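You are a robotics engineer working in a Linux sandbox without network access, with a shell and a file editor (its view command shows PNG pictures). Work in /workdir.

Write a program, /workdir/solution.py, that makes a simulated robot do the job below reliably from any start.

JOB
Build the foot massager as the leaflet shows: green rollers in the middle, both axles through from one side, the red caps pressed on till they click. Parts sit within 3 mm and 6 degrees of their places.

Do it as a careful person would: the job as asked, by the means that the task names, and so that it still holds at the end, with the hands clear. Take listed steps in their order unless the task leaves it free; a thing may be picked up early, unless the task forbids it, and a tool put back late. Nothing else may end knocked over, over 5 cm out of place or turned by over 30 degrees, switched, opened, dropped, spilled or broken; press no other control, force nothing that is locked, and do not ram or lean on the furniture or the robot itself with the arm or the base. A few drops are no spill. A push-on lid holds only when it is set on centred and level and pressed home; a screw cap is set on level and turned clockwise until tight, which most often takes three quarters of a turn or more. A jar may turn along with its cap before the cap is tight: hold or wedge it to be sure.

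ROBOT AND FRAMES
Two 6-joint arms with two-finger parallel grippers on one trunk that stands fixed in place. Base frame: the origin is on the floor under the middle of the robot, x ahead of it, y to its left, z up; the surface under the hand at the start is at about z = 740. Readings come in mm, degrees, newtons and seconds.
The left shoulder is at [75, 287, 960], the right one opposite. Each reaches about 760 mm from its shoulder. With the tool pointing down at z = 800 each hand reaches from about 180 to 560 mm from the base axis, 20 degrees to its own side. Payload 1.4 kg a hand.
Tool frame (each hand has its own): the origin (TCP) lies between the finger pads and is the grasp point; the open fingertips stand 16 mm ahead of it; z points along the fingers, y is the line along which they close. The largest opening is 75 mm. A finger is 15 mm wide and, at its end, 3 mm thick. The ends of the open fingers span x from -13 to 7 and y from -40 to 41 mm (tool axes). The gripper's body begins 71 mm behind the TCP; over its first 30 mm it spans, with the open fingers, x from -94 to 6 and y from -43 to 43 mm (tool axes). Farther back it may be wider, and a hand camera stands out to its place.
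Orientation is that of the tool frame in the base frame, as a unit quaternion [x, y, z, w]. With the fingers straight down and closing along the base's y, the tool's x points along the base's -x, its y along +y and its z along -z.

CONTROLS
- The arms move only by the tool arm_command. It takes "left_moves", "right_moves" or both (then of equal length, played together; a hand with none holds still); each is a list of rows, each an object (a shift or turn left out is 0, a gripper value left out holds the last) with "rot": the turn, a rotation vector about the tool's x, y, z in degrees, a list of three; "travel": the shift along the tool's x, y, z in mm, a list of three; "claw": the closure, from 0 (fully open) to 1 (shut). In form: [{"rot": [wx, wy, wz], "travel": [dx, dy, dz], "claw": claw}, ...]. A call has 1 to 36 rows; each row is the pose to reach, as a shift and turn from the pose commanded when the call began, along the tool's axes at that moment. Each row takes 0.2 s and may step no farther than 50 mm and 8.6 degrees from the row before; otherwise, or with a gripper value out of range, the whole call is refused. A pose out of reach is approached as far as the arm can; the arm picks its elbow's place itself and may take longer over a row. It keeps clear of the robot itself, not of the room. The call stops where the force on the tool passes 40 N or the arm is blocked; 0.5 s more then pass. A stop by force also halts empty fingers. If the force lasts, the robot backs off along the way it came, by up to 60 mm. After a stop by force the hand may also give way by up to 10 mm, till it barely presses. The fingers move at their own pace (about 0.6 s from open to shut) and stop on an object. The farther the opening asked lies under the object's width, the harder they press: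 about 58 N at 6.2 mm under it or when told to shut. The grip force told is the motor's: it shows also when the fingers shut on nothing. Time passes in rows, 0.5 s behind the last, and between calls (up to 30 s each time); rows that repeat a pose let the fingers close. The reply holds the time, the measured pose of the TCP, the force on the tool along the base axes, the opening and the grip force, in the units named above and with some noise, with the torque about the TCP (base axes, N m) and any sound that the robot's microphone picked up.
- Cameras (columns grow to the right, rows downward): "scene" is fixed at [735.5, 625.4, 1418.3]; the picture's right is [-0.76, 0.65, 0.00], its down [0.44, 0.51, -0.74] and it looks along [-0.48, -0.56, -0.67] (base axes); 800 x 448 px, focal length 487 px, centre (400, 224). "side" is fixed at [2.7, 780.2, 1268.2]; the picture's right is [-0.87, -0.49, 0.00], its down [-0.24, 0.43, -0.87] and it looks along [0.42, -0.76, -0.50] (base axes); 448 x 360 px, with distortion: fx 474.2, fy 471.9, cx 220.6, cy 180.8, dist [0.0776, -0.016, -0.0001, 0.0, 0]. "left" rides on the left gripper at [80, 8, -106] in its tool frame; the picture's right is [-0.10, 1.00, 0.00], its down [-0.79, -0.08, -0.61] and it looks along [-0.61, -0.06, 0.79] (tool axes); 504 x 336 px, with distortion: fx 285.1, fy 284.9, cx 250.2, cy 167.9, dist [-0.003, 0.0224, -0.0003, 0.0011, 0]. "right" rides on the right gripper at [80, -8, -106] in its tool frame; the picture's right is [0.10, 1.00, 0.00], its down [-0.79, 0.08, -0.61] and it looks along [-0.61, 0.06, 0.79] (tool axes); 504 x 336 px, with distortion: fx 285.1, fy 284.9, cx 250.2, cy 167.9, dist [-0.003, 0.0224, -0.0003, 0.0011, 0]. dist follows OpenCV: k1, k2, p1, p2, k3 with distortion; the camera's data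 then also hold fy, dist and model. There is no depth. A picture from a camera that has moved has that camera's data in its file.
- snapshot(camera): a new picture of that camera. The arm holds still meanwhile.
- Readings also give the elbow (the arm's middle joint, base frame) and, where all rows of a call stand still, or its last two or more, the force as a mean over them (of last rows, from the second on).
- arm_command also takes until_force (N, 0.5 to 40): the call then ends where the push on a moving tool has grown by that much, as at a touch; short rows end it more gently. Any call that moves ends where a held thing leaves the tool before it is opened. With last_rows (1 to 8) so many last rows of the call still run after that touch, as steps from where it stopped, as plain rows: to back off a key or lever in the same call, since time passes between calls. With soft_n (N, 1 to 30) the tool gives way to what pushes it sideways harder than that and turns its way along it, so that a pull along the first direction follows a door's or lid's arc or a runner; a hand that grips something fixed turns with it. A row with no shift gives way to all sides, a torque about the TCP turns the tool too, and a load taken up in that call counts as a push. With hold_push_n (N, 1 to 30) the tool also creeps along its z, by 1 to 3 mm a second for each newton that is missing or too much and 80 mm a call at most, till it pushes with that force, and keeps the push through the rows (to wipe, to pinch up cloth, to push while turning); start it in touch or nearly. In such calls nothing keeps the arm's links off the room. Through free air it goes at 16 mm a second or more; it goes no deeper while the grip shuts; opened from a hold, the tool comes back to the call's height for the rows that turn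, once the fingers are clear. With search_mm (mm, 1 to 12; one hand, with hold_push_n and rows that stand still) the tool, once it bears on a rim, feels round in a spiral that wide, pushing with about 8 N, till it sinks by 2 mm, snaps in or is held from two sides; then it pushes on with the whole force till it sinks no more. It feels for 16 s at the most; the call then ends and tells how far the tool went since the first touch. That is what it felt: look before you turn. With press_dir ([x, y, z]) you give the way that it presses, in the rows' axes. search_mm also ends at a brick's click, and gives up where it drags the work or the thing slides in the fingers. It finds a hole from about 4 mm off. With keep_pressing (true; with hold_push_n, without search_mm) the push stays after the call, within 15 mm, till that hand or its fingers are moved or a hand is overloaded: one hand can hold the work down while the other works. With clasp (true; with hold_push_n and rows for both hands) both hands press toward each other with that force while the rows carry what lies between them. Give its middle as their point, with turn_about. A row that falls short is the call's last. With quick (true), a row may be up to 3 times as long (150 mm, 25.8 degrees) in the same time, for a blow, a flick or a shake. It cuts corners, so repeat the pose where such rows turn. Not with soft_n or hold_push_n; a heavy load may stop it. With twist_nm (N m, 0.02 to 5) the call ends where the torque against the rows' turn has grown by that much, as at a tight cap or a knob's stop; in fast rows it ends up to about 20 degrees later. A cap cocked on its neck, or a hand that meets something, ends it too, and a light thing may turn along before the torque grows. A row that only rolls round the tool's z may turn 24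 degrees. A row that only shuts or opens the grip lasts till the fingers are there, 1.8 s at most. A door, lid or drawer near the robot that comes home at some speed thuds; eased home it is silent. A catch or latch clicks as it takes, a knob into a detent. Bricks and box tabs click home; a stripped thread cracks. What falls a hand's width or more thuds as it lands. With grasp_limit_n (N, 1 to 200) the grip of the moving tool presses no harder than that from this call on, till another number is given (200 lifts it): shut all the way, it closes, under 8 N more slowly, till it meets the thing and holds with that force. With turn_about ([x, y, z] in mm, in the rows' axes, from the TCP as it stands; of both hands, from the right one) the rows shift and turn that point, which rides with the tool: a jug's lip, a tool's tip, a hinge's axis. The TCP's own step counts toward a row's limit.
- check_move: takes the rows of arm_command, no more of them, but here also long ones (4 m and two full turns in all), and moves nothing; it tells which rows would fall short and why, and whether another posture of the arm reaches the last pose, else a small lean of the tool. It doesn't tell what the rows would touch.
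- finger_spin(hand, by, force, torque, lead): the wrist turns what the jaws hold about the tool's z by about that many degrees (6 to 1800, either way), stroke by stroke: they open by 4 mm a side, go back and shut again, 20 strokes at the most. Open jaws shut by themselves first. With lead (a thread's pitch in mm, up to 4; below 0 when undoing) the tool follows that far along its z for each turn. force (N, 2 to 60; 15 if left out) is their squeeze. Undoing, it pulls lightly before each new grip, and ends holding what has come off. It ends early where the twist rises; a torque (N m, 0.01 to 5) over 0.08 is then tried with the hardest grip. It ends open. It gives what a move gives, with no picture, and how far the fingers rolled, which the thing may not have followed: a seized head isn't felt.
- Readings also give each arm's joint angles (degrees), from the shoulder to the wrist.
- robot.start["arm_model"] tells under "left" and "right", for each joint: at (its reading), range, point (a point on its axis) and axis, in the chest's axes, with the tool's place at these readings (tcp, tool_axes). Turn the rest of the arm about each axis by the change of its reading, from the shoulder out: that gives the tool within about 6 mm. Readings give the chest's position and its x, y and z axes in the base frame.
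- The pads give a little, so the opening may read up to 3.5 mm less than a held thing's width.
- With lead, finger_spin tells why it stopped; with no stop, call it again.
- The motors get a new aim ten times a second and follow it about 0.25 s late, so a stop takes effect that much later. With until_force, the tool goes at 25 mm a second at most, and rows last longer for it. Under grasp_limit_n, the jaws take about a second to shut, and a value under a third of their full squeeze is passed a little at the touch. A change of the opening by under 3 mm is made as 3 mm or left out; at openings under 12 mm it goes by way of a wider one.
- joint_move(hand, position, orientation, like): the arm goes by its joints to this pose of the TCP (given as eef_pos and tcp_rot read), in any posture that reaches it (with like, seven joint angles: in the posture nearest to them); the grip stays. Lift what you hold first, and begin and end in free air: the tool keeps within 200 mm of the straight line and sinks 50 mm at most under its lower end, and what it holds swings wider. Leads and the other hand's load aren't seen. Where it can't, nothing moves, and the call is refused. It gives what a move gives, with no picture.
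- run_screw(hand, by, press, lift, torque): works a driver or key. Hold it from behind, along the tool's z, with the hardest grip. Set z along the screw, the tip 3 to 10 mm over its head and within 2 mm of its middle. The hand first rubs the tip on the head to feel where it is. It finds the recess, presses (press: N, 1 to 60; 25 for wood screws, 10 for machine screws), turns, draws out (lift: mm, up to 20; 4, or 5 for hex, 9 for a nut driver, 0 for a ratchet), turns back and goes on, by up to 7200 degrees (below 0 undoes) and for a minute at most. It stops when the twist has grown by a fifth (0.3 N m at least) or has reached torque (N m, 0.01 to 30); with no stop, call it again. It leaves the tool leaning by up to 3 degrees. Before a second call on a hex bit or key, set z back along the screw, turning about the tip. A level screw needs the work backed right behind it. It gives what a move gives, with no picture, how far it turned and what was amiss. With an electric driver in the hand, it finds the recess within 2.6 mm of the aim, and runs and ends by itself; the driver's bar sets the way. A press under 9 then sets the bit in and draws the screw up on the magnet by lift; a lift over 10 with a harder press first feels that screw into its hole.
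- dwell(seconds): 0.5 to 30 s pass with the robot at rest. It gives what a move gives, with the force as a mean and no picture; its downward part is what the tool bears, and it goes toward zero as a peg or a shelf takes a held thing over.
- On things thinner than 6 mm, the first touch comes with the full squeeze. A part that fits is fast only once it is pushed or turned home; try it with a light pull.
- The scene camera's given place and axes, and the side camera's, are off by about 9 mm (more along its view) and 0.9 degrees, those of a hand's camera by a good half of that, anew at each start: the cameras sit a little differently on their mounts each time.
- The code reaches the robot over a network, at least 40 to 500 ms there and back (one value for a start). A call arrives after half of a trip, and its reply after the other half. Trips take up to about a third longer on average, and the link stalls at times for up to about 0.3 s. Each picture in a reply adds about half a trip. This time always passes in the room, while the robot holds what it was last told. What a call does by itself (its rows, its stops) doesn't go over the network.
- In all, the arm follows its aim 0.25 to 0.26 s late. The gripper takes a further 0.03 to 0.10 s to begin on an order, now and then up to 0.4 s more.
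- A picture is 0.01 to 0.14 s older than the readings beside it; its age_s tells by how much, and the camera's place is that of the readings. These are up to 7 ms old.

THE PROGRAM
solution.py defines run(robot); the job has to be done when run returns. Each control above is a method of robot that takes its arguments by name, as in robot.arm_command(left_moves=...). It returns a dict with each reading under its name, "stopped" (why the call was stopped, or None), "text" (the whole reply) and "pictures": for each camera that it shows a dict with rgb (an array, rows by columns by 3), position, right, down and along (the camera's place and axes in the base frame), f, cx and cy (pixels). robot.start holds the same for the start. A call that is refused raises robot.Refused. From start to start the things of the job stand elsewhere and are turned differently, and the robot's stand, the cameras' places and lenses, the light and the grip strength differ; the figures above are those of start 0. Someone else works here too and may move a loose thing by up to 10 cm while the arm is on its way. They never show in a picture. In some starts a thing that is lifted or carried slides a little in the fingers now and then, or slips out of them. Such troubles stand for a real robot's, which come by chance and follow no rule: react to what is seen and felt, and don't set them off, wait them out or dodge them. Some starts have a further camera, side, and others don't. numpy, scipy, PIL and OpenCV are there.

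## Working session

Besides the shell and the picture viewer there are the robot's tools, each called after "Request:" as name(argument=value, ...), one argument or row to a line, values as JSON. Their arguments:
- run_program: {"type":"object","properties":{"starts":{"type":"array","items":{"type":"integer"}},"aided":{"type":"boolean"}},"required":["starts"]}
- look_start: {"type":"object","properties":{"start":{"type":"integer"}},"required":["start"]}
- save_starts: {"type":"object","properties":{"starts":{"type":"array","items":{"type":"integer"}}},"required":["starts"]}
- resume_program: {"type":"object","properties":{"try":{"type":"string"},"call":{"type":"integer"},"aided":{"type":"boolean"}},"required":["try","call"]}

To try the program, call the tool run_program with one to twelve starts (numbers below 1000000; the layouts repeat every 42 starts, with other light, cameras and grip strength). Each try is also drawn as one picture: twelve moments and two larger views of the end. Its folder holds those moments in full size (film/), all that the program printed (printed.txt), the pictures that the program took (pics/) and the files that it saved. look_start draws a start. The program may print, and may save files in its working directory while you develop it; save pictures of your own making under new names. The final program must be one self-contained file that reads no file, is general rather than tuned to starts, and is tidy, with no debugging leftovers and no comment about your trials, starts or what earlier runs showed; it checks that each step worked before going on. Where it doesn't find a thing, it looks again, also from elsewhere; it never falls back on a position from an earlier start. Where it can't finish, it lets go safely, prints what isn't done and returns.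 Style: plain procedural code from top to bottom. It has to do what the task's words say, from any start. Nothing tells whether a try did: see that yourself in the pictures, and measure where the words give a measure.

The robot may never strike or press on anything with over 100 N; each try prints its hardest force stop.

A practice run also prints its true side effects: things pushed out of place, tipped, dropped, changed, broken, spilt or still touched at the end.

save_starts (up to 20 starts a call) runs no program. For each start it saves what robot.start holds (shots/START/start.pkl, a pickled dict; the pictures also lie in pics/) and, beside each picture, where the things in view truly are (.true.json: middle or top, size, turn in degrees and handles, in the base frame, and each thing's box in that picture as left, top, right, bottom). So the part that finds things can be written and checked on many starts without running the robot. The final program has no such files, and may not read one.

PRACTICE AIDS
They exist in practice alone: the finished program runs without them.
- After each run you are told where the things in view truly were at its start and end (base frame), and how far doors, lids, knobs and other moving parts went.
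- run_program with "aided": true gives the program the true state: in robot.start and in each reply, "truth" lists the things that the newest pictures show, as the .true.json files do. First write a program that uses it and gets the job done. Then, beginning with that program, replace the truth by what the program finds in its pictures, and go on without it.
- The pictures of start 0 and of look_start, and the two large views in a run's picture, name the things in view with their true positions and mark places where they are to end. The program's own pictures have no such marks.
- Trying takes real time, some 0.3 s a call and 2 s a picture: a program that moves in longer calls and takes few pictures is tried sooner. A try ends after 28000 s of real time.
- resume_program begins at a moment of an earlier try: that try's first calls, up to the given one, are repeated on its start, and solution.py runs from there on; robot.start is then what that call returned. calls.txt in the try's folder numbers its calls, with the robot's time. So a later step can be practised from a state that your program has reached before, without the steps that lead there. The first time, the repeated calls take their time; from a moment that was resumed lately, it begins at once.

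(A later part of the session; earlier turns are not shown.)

```bash
cd /workdir && cat src/f_survey.py src/g_parts.py src/h_frame.py
```

```text
# ---------------------------------------------------------------- the frame's place

def fit_frame(view, place):
    found = fit(view, place, FRAME, [20, 20, 20, 4, 4, 4], [10, 8, 6, 4, 3, 2, 2])
    level = found["place"][2, 2] > np.cos(10 * RAD) and abs(found["place"][2, 3] - TABLE_Z) < 35
    found["score"] = found["agree"] * found["share"] if level and found["agree"] > 45 and found["share"] > 0.68 else 0
    return found


def spot_frame(view):
    """The best fit of the frame anywhere in a picture."""
    wood = seen_from_above(view, TABLE_Z + 30) == WOOD
    density = cv2.blur(wood.astype(np.float32), (27, 27))
    guesses = []
    for x, y in peaks(density, 0.35, 70)[:5]:
        tried = [slide(view, on_table(x, y, yaw), FRAME, 35) for yaw in range(0, 180, 12)]
        guesses += sorted(tried, key=lambda each: -each[1])[:3]
    fits = [fit_frame(view, place) for place, _ in sorted(guesses, key=lambda each: -each[1])[:7]]
    return max(fits, key=lambda found: found["score"], default=dict(score=0))


def add_stand(place):
    world["stands"].append(np.array([place[0, 3], place[1, 3], yaw_of(place)]))
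    world["frame"] = on_table(*world["stands"][-1])


def take_in_frame(view):
    """Find the frame in a picture, where it was or anywhere else, and calibrate with it."""
    expected = world["frame"]
    found = fit_frame(view, slide(view, expected, FRAME, 50)[0])
    if not found["score"]:
        found = spot_frame(view)
    if not found["score"]:
        say("frame not in view"); show(view, [(expected, FRAME)], "noframe")  #D
        return False
    if (inv(expected) @ found["place"])[0, 0] < 0:
        flip = np.diag([-1, -1, 1, -1, -1, 1])
        found.update(place=found["place"] @ turn(z=180), information=flip @ found["information"] @ flip)
    trained = sum(sighting["view"]["hand"] == view["hand"] for sighting in world["sightings"]) > 4
    distance, angle = gap_between(expected, found["place"])
    say("frame seen", view["hand"], found["agree"], found["share"], to_step(inv(expected) @ found["place"]))  #D
    if distance > (9 if trained else 60) or angle > (3 if trained else 12):
        add_stand(found["place"])
    sight_frame(view, found)
    calibrate()
    return True


def study_frame(hand, count):
    """Look at the frame from all round, which calibrates the arm near it."""
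    park(OTHER[hand])
    for i, swerve in enumerate(np.linspace(-95, 95, count)):
        middle = apply(world["frame"], (0, 0, 25))
        view = look(hand, middle, bearing(hand, middle) + swerve, (15, 42)[i % 2], (310, 280)[i % 2])
        if view:
            world["views"].append(view)
            take_in_frame(view)


# ---------------------------------------------------------------- a map of the table

CELL = 4.0
MAP_CORNER = np.array([100.0, -600.0])
GRID = np.stack(np.meshgrid(np.arange(100, 860, CELL), np.arange(-600, 700, CELL), indexing="ij"), -1)
UNSEEN = 255


def on_map(layer, points, outside=0):
    return lookup(layer, ((np.asarray(points)[..., :2] - MAP_CORNER) / CELL)[..., ::-1], outside)


def seen_from_above(view, height):
    """The picture's colours laid on the map, as if everything were at this height."""
    points = np.dstack([GRID, np.full(GRID.shape[:2], height)])
    label = lookup(np.where(view["gripper"], UNSEEN, view["label"]), pixels(view, points), UNSEEN)
    return np.where(norm(points - view["camera"][:3, 3], axis=2) < 560, label, UNSEEN)


def peaks(layer, least, apart):
    """The places of a map's highest values, the best first."""
    layer, found = layer.copy(), []
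    while layer.max() > least and len(found) < 12:
        found.append(GRID[np.unravel_index(layer.argmax(), layer.shape)])
        layer[norm(GRID - found[-1], axis=2) < apart] = least
    return found


def distance_to(cells):
    return ndimage.distance_transform_edt(~cells) * CELL - CELL / 2


def map_table(doubt):
    """Maps of the distance to the bare table's end, to the tray and rack, and to the leaflet."""
    labels = []
    for view in world["views"]:
        frame = cv2.dilate(area(view, world["frame"], FRAME), np.ones((9, 9), np.uint8)) > 0
        labels.append(seen_from_above(dict(view, gripper=view["gripper"] | frame), TABLE_Z))
    labels = np.array(labels)
    seen = (labels != UNSEEN).sum(0)
    bare = (labels == TABLE).sum(0) > seen / 4
    bare |= (seen == 0) & (norm(GRID - world["frame"][:2, 3], axis=2) < 140)
    bare = ndimage.binary_opening(bare, np.ones((3, 3)))
    paper = cv2.blur(np.isin(labels, (GREY, DARK)).sum(0) / np.maximum(seen, 1) * ~bare, (13, 13)) > 0.5
    paper = ndimage.binary_dilation(paper & (np.cumsum(bare, 0) > 15), iterations=3) & ~bare
    behind = np.cumsum(paper, 0) > 0
    wooden = np.isin(labels, (WOOD, BROWN, RED, GREEN)).sum(0) > seen / 2
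    world["room"] = distance_to(~bare | behind)
    world["stock"] = distance_to(ndimage.binary_opening(wooden & ~bare & ~behind, np.ones((2, 2))))
    world["leaflet"] = distance_to(behind) - doubt


def clear_of_leaflet(points):
    """The leaflet leans away from the robot, so there is more room higher up."""
    if "leaflet" not in world:
        return True
    height = points[:, 2:] - TABLE_Z
    room = on_map(world["leaflet"], points - height * [0.4, 0, 0], 99)
    return bool(((room > 10) | (height[:, 0] > 285)).all())


def survey(hand):
    """Pictures of this hand's half of the table."""
    park(OTHER[hand])
    side = SIDE[hand]
    spots = [(290, 340, 22, 0), (290, 90, 22, 0), (440, 90, 24, 0), (440, 330, 24, 0),
             (590, 330, 40, 0), (590, 90, 40, 0)]
    views = [look(hand, (x, side * y + 50, TABLE_Z), heading, tilt, 350) for x, y, tilt, heading in spots]
    views = [view for view in views if view]
    world["views"] += views
    return views


def find_frame(views):
    found, view = max(((spot_frame(view), view) for view in views), key=lambda each: each[0]["score"])
    say("spotted", found["score"], found.get("place", np.eye(4))[:3, 3])  #D
    if found["score"]:
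        add_stand(found["place"])
        sight_frame(view, found)
        calibrate()
    return found["score"] > 0


# ---------------------------------------------------------------- finding the parts

COLOUR = {"brown": BROWN, "green": GREEN, "cap": RED, "axle": DARK}
RADIUS = {"brown": ROLLER_RADIUS, "green": ROLLER_RADIUS, "cap": KNOB, "axle": KNOB}
LOOSE = [8, 8, 5, 0.01, 5, 12]        # how far a part may be from a first guess


def place_of(part):
    return world["frame"] @ part["seat"] if "seat" in part else part["place"]


def middle_of(part):
    """The middle of a part, or of an axle's head."""
    return apply(place_of(part), (-HEAD_LENGTH / 2 * (part["kind"] == "axle"), 0, 0))


def things(but=None):
    """The frame and the parts that aren't in a hand, as posed shapes."""
    parts = [(place_of(part), SHAPES[part["kind"]]) for part in world["parts"] if part is not but]
    return [(world["frame"], FRAME)] + parts


def shows(view, point):
    uv = pixels(view, point)
    return lookup(~view["gripper"], uv, False) and norm(point - view["camera"][:3, 3]) < 480


def fit_part(views, place, kind, spread, blockers, rounds=([8, 6, 4], [4, 3, 2])):
    """Fit a part in several pictures at once."""
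    shape = SHAPES[kind]
    for reaches in rounds:
        fits = [fit(view, place, shape, spread, reaches, gripper_of(view) + blockers) for view in views]
        place = fuse(place, spread, [found for found in fits if found["share"] > 0.4])
    agree = sum(found["agree"] for found in fits)
    share = sum(found["agree"] * found["share"] for found in fits) / max(agree, 1)
    return dict(kind=kind, place=place, agree=agree, share=share,
                sure=sum(found["agree"] >= 12 and found["share"] > 0.55 for found in fits))


def spots_of(views, kind):
    """Points at which the pictures agree on a patch of the part's colour and size."""
    height, size = TABLE_Z + RADIUS[kind] + 7, RADIUS[kind] / CELL
    if kind == "axle":
        views = [dict(view, label=np.where((view["label"] == GREY) & (view["light"] < 0.6), DARK, view["label"]))
                 for view in views]
    labels = np.array([seen_from_above(view, height) for view in views])
    share = (labels == COLOUR[kind]).sum(0) / ((labels != UNSEEN).sum(0) + 0.3)
    patches = cv2.GaussianBlur(share, (0, 0), 0.5 * size) - 0.9 * cv2.GaussianBlur(share, (0, 0), 1.5 * size)
    patches[(world["leaflet"] < 5) | (distance_to(world["room"] > 0) > (20 if kind == "axle" else 120))] = 0
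    return [np.r_[spot, height] for spot in peaks(patches, 0.15, 1.6 * RADIUS[kind])]


def shaft_directions(views, head):
    """The two likeliest directions of a shaft from this head."""
    yaws = np.arange(0, 360, 1.5)
    line = [(x, y, 0) for y in (0, 10, -10) for x in range(20, 170, 5)]
    points = np.array([apply(flat(*head, yaw), line) for yaw in yaws])
    score = np.zeros(len(yaws))
    for view in views:
        steel = np.isin(view["label"], (GREY, DARK)) & ~view["gripper"]
        steel = lookup(cv2.dilate(steel.astype(np.uint8), np.ones((3, 3))), pixels(view, points)).reshape(len(yaws), 3, -1)
        score += (steel[:, 0] * (1 - steel[:, 1:].mean(1))).sum(1)
    best = yaws[score.argmax()]
    return best, yaws[np.where(abs(wrap(yaws - best)) > 6, score, -1).argmax()]


def hollow(view, face):
    """Whether the end face of a cap, which looks along this pose's x, has a hole in it."""
    circle = np.array([(0, np.cos(a), np.sin(a)) for a in np.arange(0, 360, 30) * RAD])
    middle, rim = (np.median(lookup(view["rgb"][..., 0], pixels(view, apply(face, radius * circle))))
                   for radius in (1.5, 7))
    say("   hollow", middle, rim)  #D
    return middle < 0.7 * rim


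def identify(views, kind, spot):
    """The pose of a part near this point, however it lies, or None."""
    views = sorted((view for view in views if shows(view, spot)), key=lambda view: norm(spot - view["camera"][:3, 3]))
    views = [view for view in views if view["hand"] == views[0]["hand"]]
    if not views:
        return None
    if kind == "axle":
        guesses = [flat(*spot, yaw) @ shift(x=HEAD_LENGTH / 2) for yaw in shaft_directions(views[:3], spot)]
    else:
        guesses = [flat(*spot, yaw) for yaw in range(0, 180, 30)] + [shift(*spot) @ turn(y=-90)]
    best = max((fit_part(views[:3], guess, kind, LOOSE, things()[:1]) for guess in guesses),
               key=lambda found: found["agree"] * found["share"] ** 2)
    place = best["place"]
    say("   identify", kind, spot, len(views), best["agree"], best["share"], best["sure"], place[:3, 3], place[:3, 0] * 10)  #D
    if best["sure"] < min(2, len(views)) or not -10 < place[2, 3] - TABLE_Z - RADIUS[kind] < 60:
        return None
    if kind == "cap" and place[1, 0] < 0:
        place = place @ turn(z=180)
    if kind != "axle" and abs(place[2, 0]) < np.sin(10 * RAD):
        place = flat(*place[:3, 3], yaw_of(place))
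    return level(place)


def register(views, kind):
    """Note the loose parts of a kind that these pictures show, in place of those thought to be there."""
    world["parts"] = [part for part in world["parts"] if part["kind"] != kind or "seat" in part
                      or sum(shows(view, part["place"][:3, 3]) for view in views) < 2]

    def new(point):
        return all(norm(point - middle_of(part)) > 1.5 * RADIUS[kind] for part in world["parts"] if part["kind"] == kind)

    for spot in spots_of(views, kind):
        part = dict(kind=kind, place=identify(views, kind, spot) if new(spot) else None)
        if part["place"] is not None and new(middle_of(part)):
            world["parts"].append(part)


# ---------------------------------------------------------------- grips and the place of work

# The tool's pose on a level part. The axle is held with the camera on the side of its tip.
HOLD = {"brown": shift(-5, 0, 5) @ downward(0, 20), "green": shift(-5, 0, 5) @ downward(0, 20),
        "cap": shift(-6.5, 0, 6) @ downward(0, 35), "axle": shift(-12, 0, 4) @ downward(180, -15)}
WORKER = {"brown": "right", "green": "right", "cap": "right", "axle": "left"}
LEANS = (0, 8, -8, 16, -16, 24, -24, 32, -32)
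ROWS = (1, -1)
OUTER_SEAT = 41.5
AXLE_TRAVEL = SHAFT_LENGTH + 18
FOOTPRINT = np.array([(x, y, 0) for x in np.linspace(-76, 76, 9) for y in np.linspace(-70, 70, 9)])
CORRIDOR = np.array([(x, y, 0) for x in np.arange(-280, -76, 12) for y in np.linspace(-53, 53, 9)])


def seat(kind, row, x=0.0):
    """A part's place in the frame, whose x is the way that the axles go in. x shifts the part along it."""
    if kind == "axle":
        return shift(x - CHEEK_OUT, row * ROW, BORE)
    if kind == "cap":
        return shift(x + CHEEK_OUT + CAP_LENGTH / 2, row * ROW, BORE) @ turn(z=180)
    return shift(x, row * ROW, BORE - 1) @ turn(z=180)


def best_lean(hand, places, hold, gap=None, bodies=()):
    """The least roll about a part's axis with which the hand can hold it at all these places, or None."""
    for room in (9, 3):
        for lean in LEANS:
            tools = [place @ turn(x=lean) @ hold for place in places]
            joints = [joints_for(hand, each) for each in tools]
            if any(q is None or joint_room(hand, q) < room for q in joints):
                continue
            points = np.vstack([apply(each, hand_points(gap or 45)) for each in tools])
            if clear_of_leaflet(points) and points[:, 2].min() > TABLE_Z and clearance(points, bodies) > 0:
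                return lean
    return None


def within_reach(frame):
    """Whether the hands can fit every part with the frame standing there."""
    jobs = [("brown", OUTER_SEAT, -OUTER_SEAT, 14), ("axle", -AXLE_TRAVEL - 10, 10, 24), ("cap", 40, -10, 16)]
    for (kind, first, last, most), row in itertools.product(jobs, ROWS):
        lean = best_lean(WORKER[kind], [frame @ seat(kind, row, x) for x in (first, last)], HOLD[kind])
        if lean is None or abs(lean) > most + 2:
            return False
    return True


def obstacles():
    """A map of the distance to the tray, the rack, the leaflet and the loose parts."""
    layer = np.minimum(world["stock"], world["leaflet"] - 10)
    for part in world["parts"]:
        shaft = [(apply(place_of(part), (x, 0, 0)), 4) for x in range(0, 171, 8) if part["kind"] == "axle"]
        for point, radius in [(middle_of(part), 1.2 * RADIUS[part["kind"]])] + shaft:
            layer = np.minimum(layer, norm(GRID - point[:2], axis=2) - radius)
    return layer


def work_cost(frames):
    """How unsuitable places of the frame are: far from the shoulders, askew, or cramped."""
    def placed(points):
        return points @ frames[:, :3, :3].transpose(0, 2, 1) + frames[:, None, :3, 3]

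    layer = obstacles()
    rim = on_map(world["room"], placed(0.8 * FOOTPRINT)).min(1)
    room, corridor = (on_map(layer, placed(points), 99).min(1) for points in (FOOTPRINT, CORRIDOR))
    cost = (wrap(np.arctan2(frames[:, 1, 0], frames[:, 0, 0]) / RAD + 95) / 20) ** 2
    for hand, xs in (("left", (-100, -270)), ("right", (-20, 100))):
        ends = placed(np.array([(x, row * ROW, 0) for x in xs for row in ROWS]))
        cost += (np.maximum(norm(ends[..., :2] - arms[hand]["points"][0, :2], axis=2).max(1) - 380, 0) / 70) ** 2
    cost += sum((np.maximum(ample - have, 0) / 15) ** 2 for ample, have in ((50, rim), (35, room), (28, corridor)))
    return np.where((rim > 5) & (room > 6) & (corridor > 4), cost, np.inf)


def choose_work_place():
    frames = np.array([on_table(x, y, yaw) for x in range(280, 620, 10) for y in range(-120, 240, 10)
                       for yaw in range(-130, -69, 5)])
    cost = work_cost(frames)
    for i in np.argsort(cost)[:min(300, np.isfinite(cost).sum())]:
        if within_reach(frames[i]):
            say("work place", frames[i][:2, 3], yaw_of(frames[i]), cost[i], cost.min())  #D
            return frames[i]
    raise Mishap("there is no place to work within reach of both hands")


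# ---------------------------------------------------------------- moving the frame

CHEEK_HOLDS = [shift(side * (CHEEK_IN + CHEEK_OUT) / 2, 0, 40) @ downward(heading, pitch)
               for side in (1, -1) for heading in (90, -90) for pitch in (0, 15, 30, -15)]


def carry_plan(goal):
    """A hand, its hold on a cheek and the frame's places on the way to the goal, or to a halt before it."""
    start, room = world["frame"], obstacles()
    spin = wrap(yaw_of(goal) - yaw_of(start), 180)
    for shifted, turned in ((1, 1), (1, 0.5), (0.5, 0.5), (1, 0), (0.5, 0)):
        for whole, delay in itertools.product((spin, spin - 180 * np.sign(spin)), (1, 3)):
            places = [flat(*(start[:3, 3] + (goal - start)[:3, 3] * shifted * share),
                           yaw_of(start) + whole * turned * share ** delay) for share in np.linspace(0, 1, 9)]
            footprints = np.array([apply(place, FOOTPRINT) for place in places])
            least = min(12, on_map(world["leaflet"], footprints[0]).min() - 3)
            if on_map(world["leaflet"], footprints).min() < least or on_map(room, footprints[-1]).min() < 6:
                continue
            if on_map(world["room"], apply(places[-1], 0.8 * FOOTPRINT)).min() < 5:
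                continue
            lift = shift(z=14 if on_map(room, footprints[1:]).min() > 8 else 62)
            places = [start] + [lift @ place for place in places] + places[-1:]
            options = []
            for hand, hold in itertools.product(HANDS, CHEEK_HOLDS):
                tools = [place @ hold for place in [shift(z=45) @ start, *places, shift(z=45) @ places[-1]]]
                joints = list(itertools.takewhile(lambda q: q is not None, (joints_for(hand, each) for each in tools)))
                if len(joints) == len(tools) and all(clear_of_leaflet(apply(each, hand_points(45))) for each in tools):
                    options.append((min(15, *(joint_room(hand, q) for q in joints)) - 25 * hold[2, 2], hand, hold))
            if options:
                say("carry", shifted, turned, whole, delay, lift[2, 3], max(options, key=lambda option: option[0])[:2], max(options, key=lambda option: option[0])[2][:3, 2])  #D
                return *max(options, key=lambda option: option[0])[1:], places
    raise Mishap("neither hand can move the frame")


def touched_frame(place=None):
    """The frame may have moved: the next pictures tell afresh where it stands."""
    add_stand(world["frame"] if place is None else place)


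def see_frame(hand, heading=None):
    """Look at the frame, from further sides if need be, and over the whole table at last."""
    park(OTHER[hand])
    middle = apply(world["frame"], (0, 0, 25))
    heading = bearing(hand, middle) if heading is None else heading
    for swerve, tilt, distance in ((0, 25, 270), (40, 20, 380), (-40, 20, 380)):
        view = look(hand, middle, heading + swerve, tilt, distance)
        if view and take_in_frame(view):
            return view
    if not find_frame(survey(hand) + survey(OTHER[hand])):
        raise Mishap("the frame is not to be seen")
    raise Mishap("the frame has moved far")


def carry_frame(goal):
    hand, hold, places = carry_plan(goal)
    see_frame(hand, yaw_of(places[0] @ hold @ turn(y=180)))
    if max(np.divide(gap_between(places[0], world["frame"]), (15, 8))) > 1:
        return
    grasp = world["frame"] @ hold
    travel(hand, shift(z=45) @ grasp)
    set_gap(hand, 50)
    settle(hand, shift(z=45) @ grasp, 2)
    touched_frame()
    if creep(hand, grasp, 15) and shut(hand, CHEEK_OUT - CHEEK_IN):
        path = [arms[hand]["q"]]
        for place in places[1:-1]:
            path += line(hand, path[-1], place @ hold, 20)
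        if follow(hand, path[1:], touching=True):
            move(hand, shift(z=-1.5) @ places[-1] @ hold, 3, touching=True)
        else:
            move(hand, pose(tool(hand)[:3, :3], np.r_[tool(hand)[:2, 3], grasp[2, 3]]), 4, touching=True)
        say("carried", arms[hand]["gap"], to_step(inv(places[-1] @ hold) @ tool(hand)))  #D
        touched_frame(tool(hand) @ inv(hold))
    set_gap(hand, 50)
    move(hand, shift(z=45) @ tool(hand), touching=True)
    set_gap(hand, 75)
    see_frame(hand)


def face_frame():
    """Call that way the frame's x which leads to the robot's right."""
    if world["frame"][1, 0] > 0:
        touched_frame(world["frame"] @ turn(z=180))


def place_frame():
    """Bring the frame to where both hands can work on it."""
    goal = choose_work_place()
    for _ in range(6):
        face_frame()
        now, best = work_cost(np.array([world["frame"], goal]))
        say("frame at", world["stands"][-1], "cost", now, best)  #D
        if now < best + 1.5 and within_reach(world["frame"]):
            return
        carry_frame(goal)
    raise Mishap("the frame doesn't come to the place of work")
```

```bash
cd /workdir && cat src/i_handling.py src/j_steps.py dev/main.py dev/devkit.py build.py dev/ed.py dev/lib.py dev/mont.py
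```

```text
# ---------------------------------------------------------------- taking parts

OPENING = {"brown": 62, "green": 62, "cap": 40, "axle": 40}


def shut(hand, width):
    """Shut the fingers and tell whether they hold something of this width."""
    set_gap(hand, 0)
    say("shut", hand, arms[hand]["gap"])  #D
    return width - 7 < arms[hand]["gap"] < width + 3


def loose(kind):
    return [part for part in world["parts"] if part["kind"] == kind and "seat" not in part]


def search(kind, hand, near):
    """Look for loose parts round a point, then over the whole table."""
    park(OTHER[hand])
    target = (*near[:2], TABLE_Z + 20)
    views = [look(hand, target, bearing(hand, near) + swerve, 20, 360) for swerve in (-60, 0, 60)]
    register([view for view in views if view], kind)
    count = sum(part["kind"] == kind for part in world["parts"])
    if count < (4 if kind == "brown" else 2):
        register(survey(hand) + survey(OTHER[hand]), kind)


def grasp_for(hand, part):
    """The part's pose, turned and rolled as the hand can best take it, or None."""
    kind = part["kind"]
    ways = [part["place"]] + [part["place"] @ turn(z=180)] * (kind in ("brown", "green"))
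    for place in sorted(ways, key=lambda way: way[:3, 0] @ world["frame"][:3, 0]):
        lean = best_lean(hand, [place @ shift(z=z) for z in (0, 60)], HOLD[kind], OPENING[kind], things(part))
        if lean is not None:
            return place @ turn(x=lean)
    return None


def check_hold(hand):
    """Measure how the held part lies in the fingers."""
    arm = arms[hand]
    held = arm["held"]
    if arm["gap"] < 2 * RADIUS[held["kind"]] - 7:
        raise Mishap("the " + held["kind"] + " part has slipped out")
    view = snap(hand)
    found = fit_part([view], view["tool"] @ held["grip"], held["kind"], [4, 0.3, 2, 0.01, 3, 0.5], [],
                     ([14, 10, 6], [5, 4, 3, 2]))
    say("hold", held["kind"], found["agree"], found["share"], to_step(inv(view["tool"] @ held["grip"]) @ found["place"]))  #D
    show(view, [(found["place"], held["shape"])], "hold")  #D
    if found["sure"]:
        held["grip"] = inv(view["tool"]) @ found["place"]
    return view


def fetch(kind):
    """Take a loose part of this kind, after a close look from two sides."""
    hand = WORKER[kind]
    arm = arms[hand]
    if arm["held"]:
        return
    park(OTHER[hand])
    if not loose(kind):
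        search(kind, hand, world["frame"][:3, 3])
    parts = sorted(loose(kind), key=lambda part: norm(middle_of(part) - world["frame"][:3, 3]))
    part, place = next(((part, place) for part in parts for place in [grasp_for(hand, part)] if place is not None),
                       (None, None))
    if part is None:
        raise Mishap("there is no " + kind + " part that the hand can take")
    middle = middle_of(part)
    set_gap(hand, OPENING[kind])
    across = min((yaw_of(place) + 90, yaw_of(place) - 90), key=lambda yaw: abs(wrap(yaw - bearing(hand, middle))))
    views = [look(hand, middle, across, 30, 210)]
    travel(hand, place @ shift(z=60) @ HOLD[kind])
    views = [view for view in views + [snap(hand)] if view]
    lying = level(place)
    found = fit_part(views, slide(views[-1], lying, SHAPES[kind], 14)[0], kind, [6, 6, 4, 0.01, 1, 8], things(part))
    say("close look", kind, found["agree"], found["share"], found["sure"], to_step(inv(lying) @ found["place"]))  #D
    for i, view in enumerate(views): show(view, [(found["place"], SHAPES[kind])], f"look{i}")  #D
    if found["sure"] < len(views):
        search(kind, hand, middle)
        raise Mishap("the " + kind + " part isn't where it was")
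    part["place"] = found["place"]
    if kind == "cap" and hollow(views[-1], found["place"] @ turn(z=180) @ shift(x=CAP_LENGTH / 2)):
        part["place"] = found["place"] @ turn(z=180)
        raise Mishap("the cap lies the other way round")
    place = found["place"] @ inv(lying) @ place
    grasp = place @ HOLD[kind]
    move(hand, place @ shift(z=24) @ HOLD[kind])
    settle(hand, place @ shift(z=24) @ HOLD[kind], 1.5)
    creep(hand, grasp, 9)
    taken = shut(hand, 2 * RADIUS[kind])
    if taken:
        world["parts"] = [other for other in world["parts"] if other is not part]
        offset = apply(inv(tool(hand)), place[:3, 3]) * [1, 0, 1]
        arm["held"] = dict(kind=kind, shape=SHAPES[kind], grip=pose(inv(HOLD[kind])[:3, :3], offset))
    else:
        set_gap(hand, OPENING[kind])
    move(hand, raised(hand, tool(hand)) if taken else place @ shift(z=60) @ HOLD[kind], touching=True)
    if not taken:
        search(kind, hand, middle)
        raise Mishap("the fingers missed the " + kind + " part")
    check_hold(hand)


def release(hand, place):
    """Open the fingers a little and draw them off a part that now lies at this pose."""
    arm = arms[hand]
    set_gap(hand, 2 * RADIUS[arm["held"]["kind"]] + 9)
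    arm["held"] = None
    move(hand, shift(*place[:3, 2] * 45) @ tool(hand), 8, touching=True)


# ---------------------------------------------------------------- the rollers

def along_frame(sign):
    return yaw_of(world["frame"]) + (0 if sign > 0 else 180)


def see_rollers(view):
    """Measure the seated rollers along their axis. Gives those that aren't in their cradles."""
    strays = []
    for part in world["parts"]:
        if "seat" in part and part["kind"] in ("brown", "green"):
            found = fit_part([view], place_of(part), part["kind"], [4, 2, 0.5, 0.01, 0.5, 3], things(part))
            offset = to_step(inv(place_of(part)) @ found["place"])
            if found["sure"] and abs(offset[1]) < 3.5 and abs(offset[5]) < 8:
                part["seat"] = part["seat"] @ shift(x=offset[0])
            else:
                strays.append(part)
            say("   seated", part["kind"], part["seat"][:2, 3], found["agree"], found["share"], offset)  #D
    show(view, things()[:1] + [(place_of(p), SHAPES[p["kind"]]) for p in world["parts"] if "seat" in p], "seated")  #D
    return strays


def lay_roller(kind, row, x):
    hand = WORKER[kind]
    fetch(kind)
    see_frame(hand, along_frame(-1))
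    check_hold(hand)
    hold = inv(arms[hand]["held"]["grip"])
    inset = -4 * np.sign(x)
    above, below, home = (world["frame"] @ shift(z=z) @ seat(kind, row, x + dx) for dx, z in ((inset, 48), (inset, 5), (0, 0)))
    lean = best_lean(hand, [above, below], hold, 2 * ROLLER_RADIUS + 9, things())
    if lean is None:
        raise Mishap("the hand has no room over the frame")
    above, below, home = (place @ turn(x=lean) for place in (above, below, home))
    travel(hand, above @ hold)
    settle(hand, above @ hold, 0.8)
    touched_frame()
    if not creep(hand, below @ hold, 7):
        move(hand, above @ hold, touching=True)
        raise Mishap("the roller meets something on its way down")
    nudge(hand, home @ shift(z=2) @ hold)
    nudge(hand, home @ hold)
    say("laid", lean, to_step(inv(home) @ tool(hand) @ inv(hold)))  #D
    release(hand, home)
    world["parts"].append(dict(kind=kind, seat=seat(kind, row, x)))
    see_rollers(see_frame(hand, yaw_of(world["frame"]) + 90))


def truth_local():
    """true parts in the true frame's axes"""
    T = DEV["truth"][max(DEV["truth"])] if DEV["truth"] else []
    F = [t for t in T if "frame" in t["name"]]
    if not F: return "no frame"
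    yaw = F[0]["yaw"] + (0 if np.sin(F[0]["yaw"] * RAD) < 0 else 180)
    f = flat(*F[0]["centre"][:2], TABLE_Z, yaw)
    return f"frame {F[0]['centre']} {yaw} " + " ".join(f"{t['name'][:4]}{apply(inv(f), t['centre'])}" for t in T if "frame" not in t["name"] and norm(apply(inv(f), t["centre"])[:2]) < 130)
def stages():
    def first():
        survey("left"); survey("right")
        find_frame(world["views"]); map_table(25)
        study_frame("right", 5); study_frame("left", 5)
        map_table(0)
        for kind in SHAPES: register(world["views"], kind)
        say("parts", [(p["kind"], p["place"][:3, 3], round(yaw_of(p["place"]))) for p in world["parts"]])
    def second():
        place_frame()
        study_frame("left", 5); study_frame("right", 5)
        say("misfits", [round(s["misfit"]) for s in world["sightings"]], [arms[h]["zero"] for h in HANDS])
    yield "studied", first
    yield "placed", second
    for row in ROWS:
        for kind, x in (("brown", -OUTER_SEAT), ("brown", OUTER_SEAT), ("green", 0)):
            yield f"{kind}{row}_{x:.0f}", lambda: lay_roller(kind, row, x)
        yield f"axle{row}", lambda: push_axle(row)
    for row in ROWS:
        yield f"cap{row}", lambda: press_cap(row)
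def run(robot):
    robot = Spy(robot)
    world.update(robot=robot, sightings=[], stands=[], views=[], parts=[], heard="")
    if RESUME: restore(RESUME); note(robot.start) if "left_eef_pos" in robot.start else None
    else:
        for hand in HANDS: set_up_arm(hand, robot.start)
        note(robot.start)
        world["views"] += [sight_fingers(prepare(hand, robot.start["pictures"][hand])) for hand in HANDS]
    skip = bool(RESUME)
    try:
        for name, step in stages():
            if skip: skip = not RESUME.endswith(f"state_{name}.pkl"); continue
            step(); say("TRUTH", truth_local()); checkpoint(name)
            if name == STOP: break
    except Exception:
        say(traceback.format_exc()); checkpoint("failed")
    say("real", time.time() - DEV["t0"])


# ======== development only
import pickle, time, os, sys, traceback
from PIL import Image
np.set_printoptions(precision=1, suppress=True, linewidth=200)
DEV = dict(n=0, trace=[], shown=0, t=0, truth={}, t0=time.time(), offline=False)
PAL = np.array([(0,0,0),(60,90,200),(128,128,128),(240,200,100),(130,60,20),(255,0,0),(0,200,0)], np.uint8)
def say(*a):
    text = f"[{DEV['n']} {DEV['t']:.0f}s] " + " ".join(f"{x:.2f}" if isinstance(x, float) else str(x) for x in a)
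    if DEV["offline"]: print(text); return
    with open("log.txt", "a") as f: f.write(text + "\n")
def trace(hand, path, aims, way, before, touching):
    DEV["trace"].append(dict(n=DEV["n"], hand=hand, goal=path[-1], aim=aims[-1], way=way, before=before, q=arms[hand]["q"], touching=touching, rows=len(path), droop=arms[hand]["droop"].copy()))
def draw(view, items=(), k=2, gamma=.8, blockers=None, lab=False):
    im = cv2.resize(PAL[view['label']] if lab else (255*(view['rgb'].clip(0,255)/255)**gamma).astype(np.uint8), None, fx=k, fy=k, interpolation=cv2.INTER_NEAREST if lab else cv2.INTER_CUBIC)
    for place, shape in items:
        P, N = outline(view, place, shape, gripper_of(view) if blockers is None else blockers); uv = pixels(view, apply(place, P))
        if len(uv) == 0: continue
        o = find_edges(view, uv, N, shape, 3)
        for u, x in zip(uv, o): cv2.circle(im, tuple(int(round(a)) for a in (u+.5)*k-.5), 1, (255,0,255) if np.isnan(x) else (0,255,255) if abs(x) < 2*shape['rough'] else (255,255,0), -1)
    return im
def show(view, items, name, blockers=None):
    if DEV["offline"]: return
    Image.fromarray(draw(view, items, blockers=blockers)).save(f"o{DEV['n']:03d}_{name}.jpg", quality=88)
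def checkpoint(name):
    keep = {k: v for k, v in world.items() if k != "robot"}
    def slim(v): return {k: (x if k not in ("rgb", "light") else x.astype(np.float16)) for k, x in v.items()}
    memo = {}
    def one(v, full):
        if id(v) not in memo: memo[id(v)] = slim(v) if full else {k: x for k, x in v.items() if k in ("hand", "q")}
        return memo[id(v)]
    keep["views"] = [one(v, name in ("survey", "studied")) for v in world["views"]]
    if name not in ("survey", "studied"): keep["views"] = []
    keep["sightings"] = [dict(s, view=one(s["view"], False)) for s in world["sightings"]]
    pickle.dump((arms, keep, DEV), open(f"state_{name}.pkl", "wb")); say("CHECKPOINT", name)
def restore(path):
    A, W, D = pickle.load(open(path, "rb"))
    arms.clear(); arms.update(A); world.update(W); DEV.update({k: D[k] for k in ("n", "t", "truth")})
    for v in world["views"]:
        for k in ("rgb", "light"): v[k] = v[k].astype(np.float32)
class Spy:
    def __init__(self, robot): self.robot = robot; self.start = robot.start; self.Refused = robot.Refused; self.see(robot.start)
    def see(self, r):
        DEV["t"] = r.get("t", DEV["t"])
        if r.get("truth"): DEV["truth"][DEV["n"]] = r["truth"]
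        if "text" in r and not DEV["offline"]: open("texts.txt", "a").write(f"--- {DEV['n']}\n" + r["text"] + "\n")
        odd = [l for l in r.get("text", "").split("\n") if l and not l.startswith(("t:", "left", "right", "chest"))]
        if odd and "t" in r and DEV["n"]: say("TEXT", odd)
        return r
    def __getattr__(self, name):
        def call(**k):
            r = getattr(self.robot, name)(**k); DEV["n"] += 1
            return self.see(r)
        return call
def truth(name=""):
    if not DEV["truth"]: return []
    return [(t["name"][:6], t["centre"], t["yaw"], t["tilt"]) for t in DEV["truth"][max(DEV["truth"])] if name in t["name"]]
"""build.py final | dev [extra.py]"""
import sys,glob,re
src=''.join(open(f).read() for f in sorted(glob.glob('/workdir/src/*.py')))
if sys.argv[1]=='final':
    src=''.join(l for l in src.splitlines(True) if not l.rstrip().endswith('#D')).rstrip()+'\n'
else:
    src+=open('/workdir/dev/devkit.py').read()
    opt=dict(a.split('=') for a in sys.argv[2:])
    src+=f"RESUME={opt.get('resume') and glob.glob('/workdir/runs/'+opt['resume'].replace(':','*/state_')+'.pkl')[0]!r}\nSTOP={opt.get('stop')!r}\n"
    if opt.get('resume'):
        import pickle;f=glob.glob('/workdir/runs/'+opt['resume'].replace(':','*/state_')+'.pkl')[0];print(f,'call',pickle.load(open(f,'rb'))[2]['n'])
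    src+=open('/workdir/dev/'+opt.get('main','main.py')).read()
compile(src,'solution.py','exec')
open('/workdir/solution.py','w').write(src)
print(len(src.splitlines()),'lines')
def sub(f,a,b,n=1):
    f='/workdir/'+f
    s=open(f).read(); assert s.count(a)>=1,(f,a); open(f,'w').write(s.replace(a,b) if n==0 else s.replace(a,b,n))
def redef(f,name,new):
    """replace a top-level def"""
    import re
    f='/workdir/'+f;s=open(f).read();a=s.index('def '+name+'(')
    m=re.search(r'\n\n\n(?=\S)',s[a:]);b=a+m.start() if m else len(s.rstrip())
    open(f,'w').write(s[:a]+new.strip('\n')+s[b:] if new.strip() else s[:a]+s[b+3:])
"""offline access to the solution's pieces"""
import glob,pickle,os,json,time
_src=''.join(open(f).read() for f in sorted(glob.glob('/workdir/src/*.py')))+open('/workdir/dev/devkit.py').read()
open('/workdir/dev/_all.py','w').write(_src)
exec(compile(_src,'/workdir/dev/_all.py','exec'))
DEV['offline']=True
np.set_printoptions(precision=2,suppress=True,linewidth=200)
from mont import mont
def begin_offline(st):
    arms.clear();world.clear();world.update(sightings=[],stands=[],views=[])
    for h in HANDS: set_up_arm(h,st)
    note(st)
    return {h:sight_fingers(prepare(h,st['pictures'][h])) for h in HANDS}
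def crop(view,im,pt,r,k):
    u,v=(pixels(view,np.array(pt))*k).astype(int);im=np.pad(im,((r*k*2,)*2,(r*k*2,)*2,(0,0)));u=np.clip(u,-r*k,504*k)+2*r*k;v=np.clip(v,-r*k,336*k)+2*r*k
    return np.ascontiguousarray(im[v-r*k:v+r*k,u-r*k:u+r*k])
def load_pic(f,gap=75):
    p=json.load(open(f[:-4]+'.json'));p['rgb']=np.array(Image.open(f).convert('RGB'));h='left' if 'left' in f.split('/')[-1] else 'right'
    arms[h]['gap']=gap;C=given_camera(p)@inv(arms[h]['mount']);arms[h]['q']=joints_for(h,arms[h]['base']@C)+arms[h]['zero']
    return mask_gripper(prepare(h,p))
import sys,glob
from PIL import Image, ImageDraw
def mont(files,cols,scale,out='/workdir/v/a.png',crop=None):
    ims=[Image.open(f).convert('RGB') if isinstance(f,str) else Image.fromarray(f) for f in files]
    if crop: ims=[i.crop(crop) for i in ims]
    ims=[i.resize((int(i.width*scale),int(i.height*scale)),Image.LANCZOS) for i in ims]
    w=max(i.width for i in ims);h=max(i.height for i in ims)
    W=Image.new('RGB',(w*cols,h*((len(ims)+cols-1)//cols)))
    for k,i in enumerate(ims):
        if isinstance(files[k],str): ImageDraw.Draw(i).text((3,3),files[k].split('/')[-1],fill=(255,255,0))
        W.paste(i,((k%cols)*w,(k//cols)*h))
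    W.save(out)
if __name__=='__main__':
    d=glob.glob(f'/workdir/runs/{sys.argv[1]}*')[0]
    cols=int(sys.argv[2]);sc=float(sys.argv[3])
    al=[f for f in sorted(glob.glob(f'{d}/pics/*.png'),key=lambda f:int(f.split('/')[-1].split('_')[0])) if '/000_' not in f]
    fs=[al[int(a)] for a in sys.argv[4:]]
    mont(fs,cols,sc)
```

```bash
cd /workdir && python3 build.py dev stop=green1_0
```

```text
1508 lines
```

Request:
run_program(
  starts=[0,2,20],
  aided=true,
)

```text
start 0: the program ran to its end; ended at 328 s after 184 calls; force stops 0; side effects: fr roller11 is still touched; picture: runs/012_start0/film.png
truly, at the start (base frame, mm): massager frame middle [426.0, 309.0, 767.0], turned 79.0 degrees; ribbed roller middle [426.0, -170.0, 772.0], turned 65.0 degrees; studded roller middle [426.0, -310.0, 772.0], turned -96.0 degrees; ribbed roller middle [351.0, -240.0, 772.0], turned -145.0 degrees; ribbed roller middle [351.0, -310.0, 772.0], turned -158.0 degrees; studded roller middle [351.0, -170.0, 772.0], turned -12.0 degrees; ribbed roller middle [426.0, -240.0, 772.0], turned -96.0 degrees; steel axle middle [254.0, 271.0, 760.0], turned 0.0 degrees; steel axle middle [308.0, 271.0, 760.0], turned 0.0 degrees; axle cap middle [291.0, -211.0, 761.0], turned 90.0 degrees; axle cap middle [291.0, -271.0, 761.0], turned 90.0 degrees; leaflet middle [659.0, 95.0, 873.0], turned -93.0 degrees
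truly, at the end (base frame, mm): massager frame middle [334.0, -7.0, 767.0], turned 74.0 degrees; ribbed roller middle [378.0, 24.0, 773.0], turned -16.0 degrees; studded roller middle [426.0, -310.0, 772.0], turned -96.0 degrees; ribbed roller middle [356.0, -48.0, 774.0], turned 164.0 degrees; ribbed roller middle [351.0, -310.0, 772.0], turned -158.0 degrees; studded roller middle [362.0, -20.0, 820.0], turned 55.0 degrees; ribbed roller middle [426.0, -240.0, 772.0], turned -96.0 degrees; steel axle middle [254.0, 271.0, 760.0], turned 0.0 degrees; steel axle middle [308.0, 271.0, 760.0], turned 0.0 degrees; axle cap middle [291.0, -211.0, 761.0], turned 90.0 degrees; axle cap middle [291.0, -271.0, 761.0], turned 90.0 degrees; leaflet middle [659.0, 95.0, 873.0], turned -93.0 degrees

start 2: the program ran to its end; ended at 238 s after 141 calls; force stops 0; side effects: none; picture: runs/012_start2/film.png
truly, at the start (base frame, mm): massager frame middle [285.0, -29.0, 767.0], turned 35.0 degrees; ribbed roller middle [426.0, -170.0, 772.0], turned 65.0 degrees; studded roller middle [426.0, -310.0, 772.0], turned -96.0 degrees; ribbed roller middle [351.0, -240.0, 772.0], turned -145.0 degrees; ribbed roller middle [351.0, -310.0, 772.0], turned -158.0 degrees; studded roller middle [351.0, -170.0, 772.0], turned -12.0 degrees; ribbed roller middle [426.0, -240.0, 772.0], turned -95.0 degrees; steel axle middle [253.0, 271.0, 760.0], turned 0.0 degrees; steel axle middle [307.0, 271.0, 760.0], turned 0.0 degrees; axle cap middle [291.0, -211.0, 761.0], turned 90.0 degrees; axle cap middle [291.0, -271.0, 761.0], turned 90.0 degrees; leaflet middle [598.0, 3.0, 873.0], turned -95.0 degrees
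truly, at the end (base frame, mm): massager frame middle [389.0, 14.0, 767.0], turned 80.0 degrees; ribbed roller middle [472.0, -163.0, 763.0], turned 169.0 degrees; studded roller middle [426.0, -310.0, 772.0], turned -96.0 degrees; ribbed roller middle [351.0, -240.0, 772.0], turned -145.0 degrees; ribbed roller middle [351.0, -310.0, 772.0], turned -158.0 degrees; studded roller middle [351.0, -170.0, 772.0], turned -12.0 degrees; ribbed roller middle [426.0, -240.0, 772.0], turned -95.0 degrees; steel axle middle [253.0, 271.0, 760.0], turned 0.0 degrees; steel axle middle [307.0, 271.0, 760.0], turned 0.0 degrees; axle cap middle [291.0, -211.0, 761.0], turned 90.0 degrees; axle cap middle [291.0, -271.0, 761.0], turned 90.0 degrees; leaflet middle [598.0, 3.0, 873.0], turned -95.0 degrees

start 20: the program ran to its end; ended at 318 s after 158 calls; force stops 0; side effects: none; picture: runs/012_start20/film.png
truly, at the start (base frame, mm): massager frame middle [490.0, 105.0, 767.0], turned -136.0 degrees; ribbed roller middle [626.0, -120.0, 772.0], turned 65.0 degrees; studded roller middle [626.0, -260.0, 772.0], turned -96.0 degrees; ribbed roller middle [551.0, -190.0, 772.0], turned -145.0 degrees; ribbed roller middle [551.0, -260.0, 772.0], turned -158.0 degrees; studded roller middle [551.0, -120.0, 772.0], turned -12.0 degrees; ribbed roller middle [626.0, -190.0, 772.0], turned -96.0 degrees; steel axle middle [454.0, 321.0, 760.0], turned 0.0 degrees; steel axle middle [508.0, 321.0, 760.0], turned 0.0 degrees; axle cap middle [491.0, -161.0, 761.0], turned 90.0 degrees; axle cap middle [491.0, -221.0, 761.0], turned 90.0 degrees
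truly, at the end (base frame, mm): massager frame middle [420.0, 67.0, 767.0], turned -79.0 degrees; ribbed roller middle [444.0, 115.0, 774.0], turned -169.0 degrees; studded roller middle [626.0, -260.0, 772.0], turned -96.0 degrees; ribbed roller middle [551.0, -190.0, 772.0], turned 0.0 degrees; ribbed roller middle [551.0, -260.0, 772.0], turned -158.0 degrees; studded roller middle [551.0, -120.0, 772.0], turned -12.0 degrees; ribbed roller middle [626.0, -190.0, 772.0], turned -96.0 degrees; steel axle middle [454.0, 321.0, 760.0], turned 0.0 degrees; steel axle middle [508.0, 321.0, 760.0], turned 0.0 degrees; axle cap middle [491.0, -161.0, 761.0], turned 90.0 degrees; axle cap middle [491.0, -221.0, 761.0], turned 90.0 degrees
```

```bash
cd /workdir && cat runs/012_start0/log.txt | cut -c1-260
```

```text
[26 40s] spotted 188.00 [431.9 301.4 743.1]
[28 51s] frame seen right 139 1.00 [ 10.7 -12.   12.   -1.6  -1.2   3.7]
[30 56s] frame seen right 146 0.87 [ 1.   2.1  6.9 -0.7 -1.5 -0.1]
[32 61s] frame seen right 185 0.98 [-1.4  1.7  0.7  0.1  0.5  0.2]
[34 64s] frame seen right 151 0.95 [-0.4 -0.1 -1.4 -0.3 -0.5 -0.2]
[36 69s] frame seen right 141 0.96 [-1.6 -3.   1.   0.1 -0.   0. ]
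[40 84s] frame seen left 196 1.00 [-3.6 -0.1 -0.9 -0.4  0.5  0.1]
[42 87s] frame seen left 192 1.00 [-0.3 -1.   0.6  0.1 -0.1 -0.1]
[44 91s] frame seen left 189 1.00 [-0.6  1.7  0.6  0.2 -0.1  0.1]
[46 95s] frame seen left 190 1.00 [ 0.7 -2.4  0.7 -0.6 -0.2  0.2]
[48 98s] frame seen left 190 1.00 [-0.2 -0.4 -1.1 -0.5  0.2  0.1]
[48 98s]    identify brown [ 344. -308.  769.] 4 148 0.98 3 [ 341.1 -306.7  770.9] [-0.  10.  -0.1]
[48 98s]    identify brown [ 420. -164.  769.] 4 135 0.93 3 [ 414.5 -165.4  773.1] [-0.3 10.   0.2]
[48 98s]    identify brown [ 340. -236.  769.] 5 147 0.99 3 [ 340.8 -236.5  776.2] [ 0.  10.   0.3]
[48 98s]    identify brown [ 420. -236.  769.] 4 148 0.99 3 [ 414.1 -234.3  774. ] [-0.6 10.   0.2]
[48 98s]    identify green [ 416. -308.  769.] 4 137 1.00 3 [ 416.3 -305.5  769.3] [-0.2 10.  -0.2]
[48 98s]    identify green [ 344. -168.  769.] 4 182 1.00 3 [ 340.3 -167.5  772.9] [-0.1 10.  -0.2]
[48 98s]    identify cap [ 280. -208.  758.] 3 79 0.99 3 [ 279.7 -208.   763.3] [-0.3 10.  -0.4]
[48 98s]    identify cap [ 284. -268.  758.] 3 86 1.00 3 [ 280.6 -267.7  764.1] [-0.1 10.  -0.2]
[48 98s]    identify axle [244. 356. 758.] 3 226 0.75 3 [241.2 349.2 760.1] [  0.1 -10.   -0. ]
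[48 98s]    identify axle [296. 356. 758.] 4 327 0.84 3 [296.4 350.  760.6] [  0.2 -10.    0. ]
[48 98s]    identify axle [136. 172. 758.] 1 43 0.42 0 [146.9 186.7 754.5] [-0.1 10.   0. ]
[48 98s]    identify axle [140. 192. 758.] 1 45 0.40 0 [147.7 204.7 755.7] [-0.  10.   0.1]
[48 98s]    identify axle [572. 616. 758.] 1 0 0.00 0 [582. 616. 758.] [10.  0.  0.]
[48 98s] parts [('brown', array([ 341.1, -306.7,  770.9]), 90), ('brown', array([ 414.5, -165.4,  773.1]), 92), ('brown', array([ 340.8, -236.5,  776.2]), 90), ('brown', array([ 414.1, -234.3,  774. ]), 93), ('green', array([ 416.3, -305.5,  769.3]), 91), ('gr
[48 98s] TRUTH frame [426.0, 309.0, 767.0] 259.0 stee[  59.8 -108.6   20. ]
[48 98s] CHECKPOINT studied
[48 98s] work place [330. -10.] -105.00 0.89 0.89
[48 98s] frame at [415.4 315.4 -99.9] cost 31.89 0.89
[48 98s] carry 1 1 -5.07 1 62.00 (np.float64(40.0), 'left') [ 0.  0. -1.]
[50 109s] frame seen left 214 1.00 [-0.1  0.3 -0.  -0.2  0.1 -0. ]
[52 113s] settle left [1.8]
[53 114s]    creep [-0.4  1.1 -0.8]
[54 115s]    creep [-0.7  1.1  2.3]
[55 116s]    creep [ 0.1  0.3 -1.2]
[56 117s] shut left 13.90
[59 131s] carried 13.90 [ 2.   2.3 -2.2 -0.6  0.5  0.4]
[64 138s] frame seen left 194 0.96 [ 0.2  2.1  4.1 -0.3 -1.3 -0.1]
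[64 138s] frame at [ 329.7   -5.3 -105.4] cost 1.10 0.89
[66 144s] frame seen left 177 0.99 [ 0.3  0.7  0.4  0.4 -0.5 -0. ]
[68 148s] frame seen left 187 0.88 [ 0.8  0.2  0.5  0.2 -0.3  0. ]
[70 151s] frame seen left 180 0.96 [-0.1  0.7 -0.6 -0.3 -0.4 -0.1]
[72 155s] frame seen left 241 1.00 [-0.6  1.3  0.6  0.5 -0.1  0.1]
[74 159s] frame seen left 178 1.00 [ 0.8 -1.  -1.2  0.1 -0.3  0. ]
[77 169s] frame seen right 180 1.00 [ 1.5 -7.9 -0.2 -1.1 -0.9 -0.1]
[79 172s] frame seen right 241 1.00 [ 0.5  2.3 -0.5  0.  -0.7 -0.2]
[81 176s] frame seen right 174 1.00 [ 1.8 -1.2 -1.  -0.2 -0.6 -0. ]
[83 180s] frame seen right 180 1.00 [-0.5 -0.2 -0.3 -0.2 -0.1 -0.1]
[85 183s] frame seen right 186 0.99 [ 1.3  1.3 -0.2  0.  -0.2 -0.1]
[85 183s] misfits [1, 1, 2, 1, 5, 10, 7, 12, 1, 4, 7, 5, 2, 1, 4, 2, 2, 4, 7, 4, 7, 8, 6, 1, 2] [array([-0.3,  0.7,  1.1,  1.4,  2. ,  4.5]), array([-0.2,  1. , -0.3,  0.7, -2.8, -0.1])]
[85 183s] TRUTH frame [334.0, -7.0, 767.0] 254.0 
[85 183s] CHECKPOINT placed
[91 198s] close look brown 144 0.90 2 [-1.3 -7.7 -0.4  0.  -0.  -0.7]
[94 202s] settle right [2.6 2.4 1.1]
[95 203s]    creep [1.1 0.9 2.8]
[96 204s]    creep [ 0.   0.3 -0.4]
[97 205s]    creep [-0.8 -0.   0.3]
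[98 207s] shut right 42.80
[100 209s] hold brown 86 0.99 [-1.1 -0.   2.  -0.   1.9  0.2]
[102 213s] frame seen right 120 1.00 [ 1.1  0.2 -0.7  0.1 -0.5 -0.1]
[103 213s] hold brown 70 0.96 [-2.  -0.   1.2 -0.   2.6 -0. ]
[111 224s] settle right [0.8 1.7 1.9 2.2 4.5 1.9 3.1 4.2]
[112 225s]    creep [1.8 1.1 2.1]
[113 226s]    creep [ 1.1 -1.2 -1.6]
[114 227s]    creep [-0.3  0.1  0.6]
[115 228s]    creep [-1.  -0.7 -0.4]
[116 229s]    creep [-0.3  0.4 -0.4]
[117 230s]    creep [-0.1  0.3  0.1]
[119 232s] laid 0 [-3.1  0.2  2.5  0.4  0.7 -0.2]
[123 241s] frame seen right 196 0.99 [ 0.6 -0.2  0.2 -0.4 -0.6 -0.1]
[123 241s]    seated brown [-42.4  33. ] 32 1.00 [ 0.9  0.8 -0.1 -0.  -0.  -0.5]
[123 241s] TRUTH frame [334.0, -7.0, 767.0] 254.0 ribb[-41.9  33.8  33. ]
[123 241s] CHECKPOINT brown1_-42
[128 251s] close look brown 141 0.89 2 [-1.7 -7.4 -1.4 -0.   0.4  0.5]
[129 253s] settle right [0.7]
[130 254s]    creep [ 0.1 -0.5 -0.3]
[131 255s]    creep [-0.6 -0.7 -0.1]
[132 256s]    creep [-0.2 -0.2  0.7]
[133 258s] shut right 43.00
[135 260s] hold brown 79 0.92 [-1.7 -0.   1.4 -0.   2.7  0. ]
[137 264s] frame seen right 110 1.00 [ 1.3 -0.2 -0.8  0.1 -0.5 -0.1]
[138 264s] hold brown 53 0.83 [-0.8 -0.   0.7  0.   1.1 -0. ]
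[146 275s] settle right [3.  3.5 2.1 3.2 1.1 2.3 3.7 2.6]
[147 276s]    creep [0.4 0.2 1.3]
[148 277s]    creep [-0.2 -0.2  0.5]
[149 278s]    creep [ 0.3 -0.1  0.2]
[150 279s]    creep [-0.5 -0.3 -0.9]
[151 280s]    creep [-1.3 -1.4 -1.4]
[152 281s]    creep [0.4 0.4 1.4]
[153 282s]    creep [-1.7 -1.4 -0.5]
[155 284s] laid 0 [ 2.5  0.2  3.   0.1 -0.6  0.1]
[159 293s] frame seen right 191 0.99 [-0.2 -0.2 -0.1 -0.4 -0.6 -0. ]
[159 293s]    seated brown [-43.1  33. ] 32 1.00 [ 0.6  1.3 -0.1  0.  -0.   0.1]
[159 293s]    seated brown [35.5 33. ] 39 0.97 [ 6.   0.2 -0.1  0.   0.1 -1.1]
[159 293s] TRUTH frame [334.0, -7.0, 767.0] 254.0 ribb[-41.9  33.8  33. ] ribb[35.3 33.  33. ]
[159 293s] CHECKPOINT brown1_42
[164 302s] close look green 159 0.98 2 [ 0.8 -7.1 -1.2  0.  -0.2  0.7]
[165 304s] settle right [0.2]
[166 305s]    creep [-0.3 -0.2 -0.9]
[167 306s]    creep [-1.7 -0.5 -0.7]
[168 308s]    creep [ 0.8 -0.   0.4]
[169 309s] shut right 43.00
[171 312s] hold green 86 0.87 [ 2.7  0.   0.6 -0.   3.2 -0. ]
[173 315s] frame seen right 117 1.00 [ 1.1 -0.  -0.7  0.  -0.5 -0.1]
[174 315s] hold green 86 0.87 [-0.6  0.   0.4 -0.   2.   0. ]
[181 325s] settle right [2.4 2.  2.1 0.9 1.2 1.4 0.6]
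[182 326s]    creep [-0.9 -0.8  2.2]
[183 327s] creep held up 1 7 [2.1 5.4 8.2]
[184 328s] Traceback (most recent call last):
  File "solution.py", line 1504, in run
    step(); say("TRUTH", truth_local()); checkpoint(name)
    ~~~~^^
  File "solution.py", line 1488, in <lambda>
    yield f"{kind}{row}_{x:.0f}", lambda: lay_roller(kind, row, x)
                                          ~~~~~~~~~~^^^^^^^^^^^^^^
  File "solution.py", line 1395, in lay_roller
    raise Mishap("the roller meets something on its way down")
<run_path>.Mishap: the roller meets something on its way down

[184 328s] CHECKPOINT failed
[184 328s] real 266.14
```

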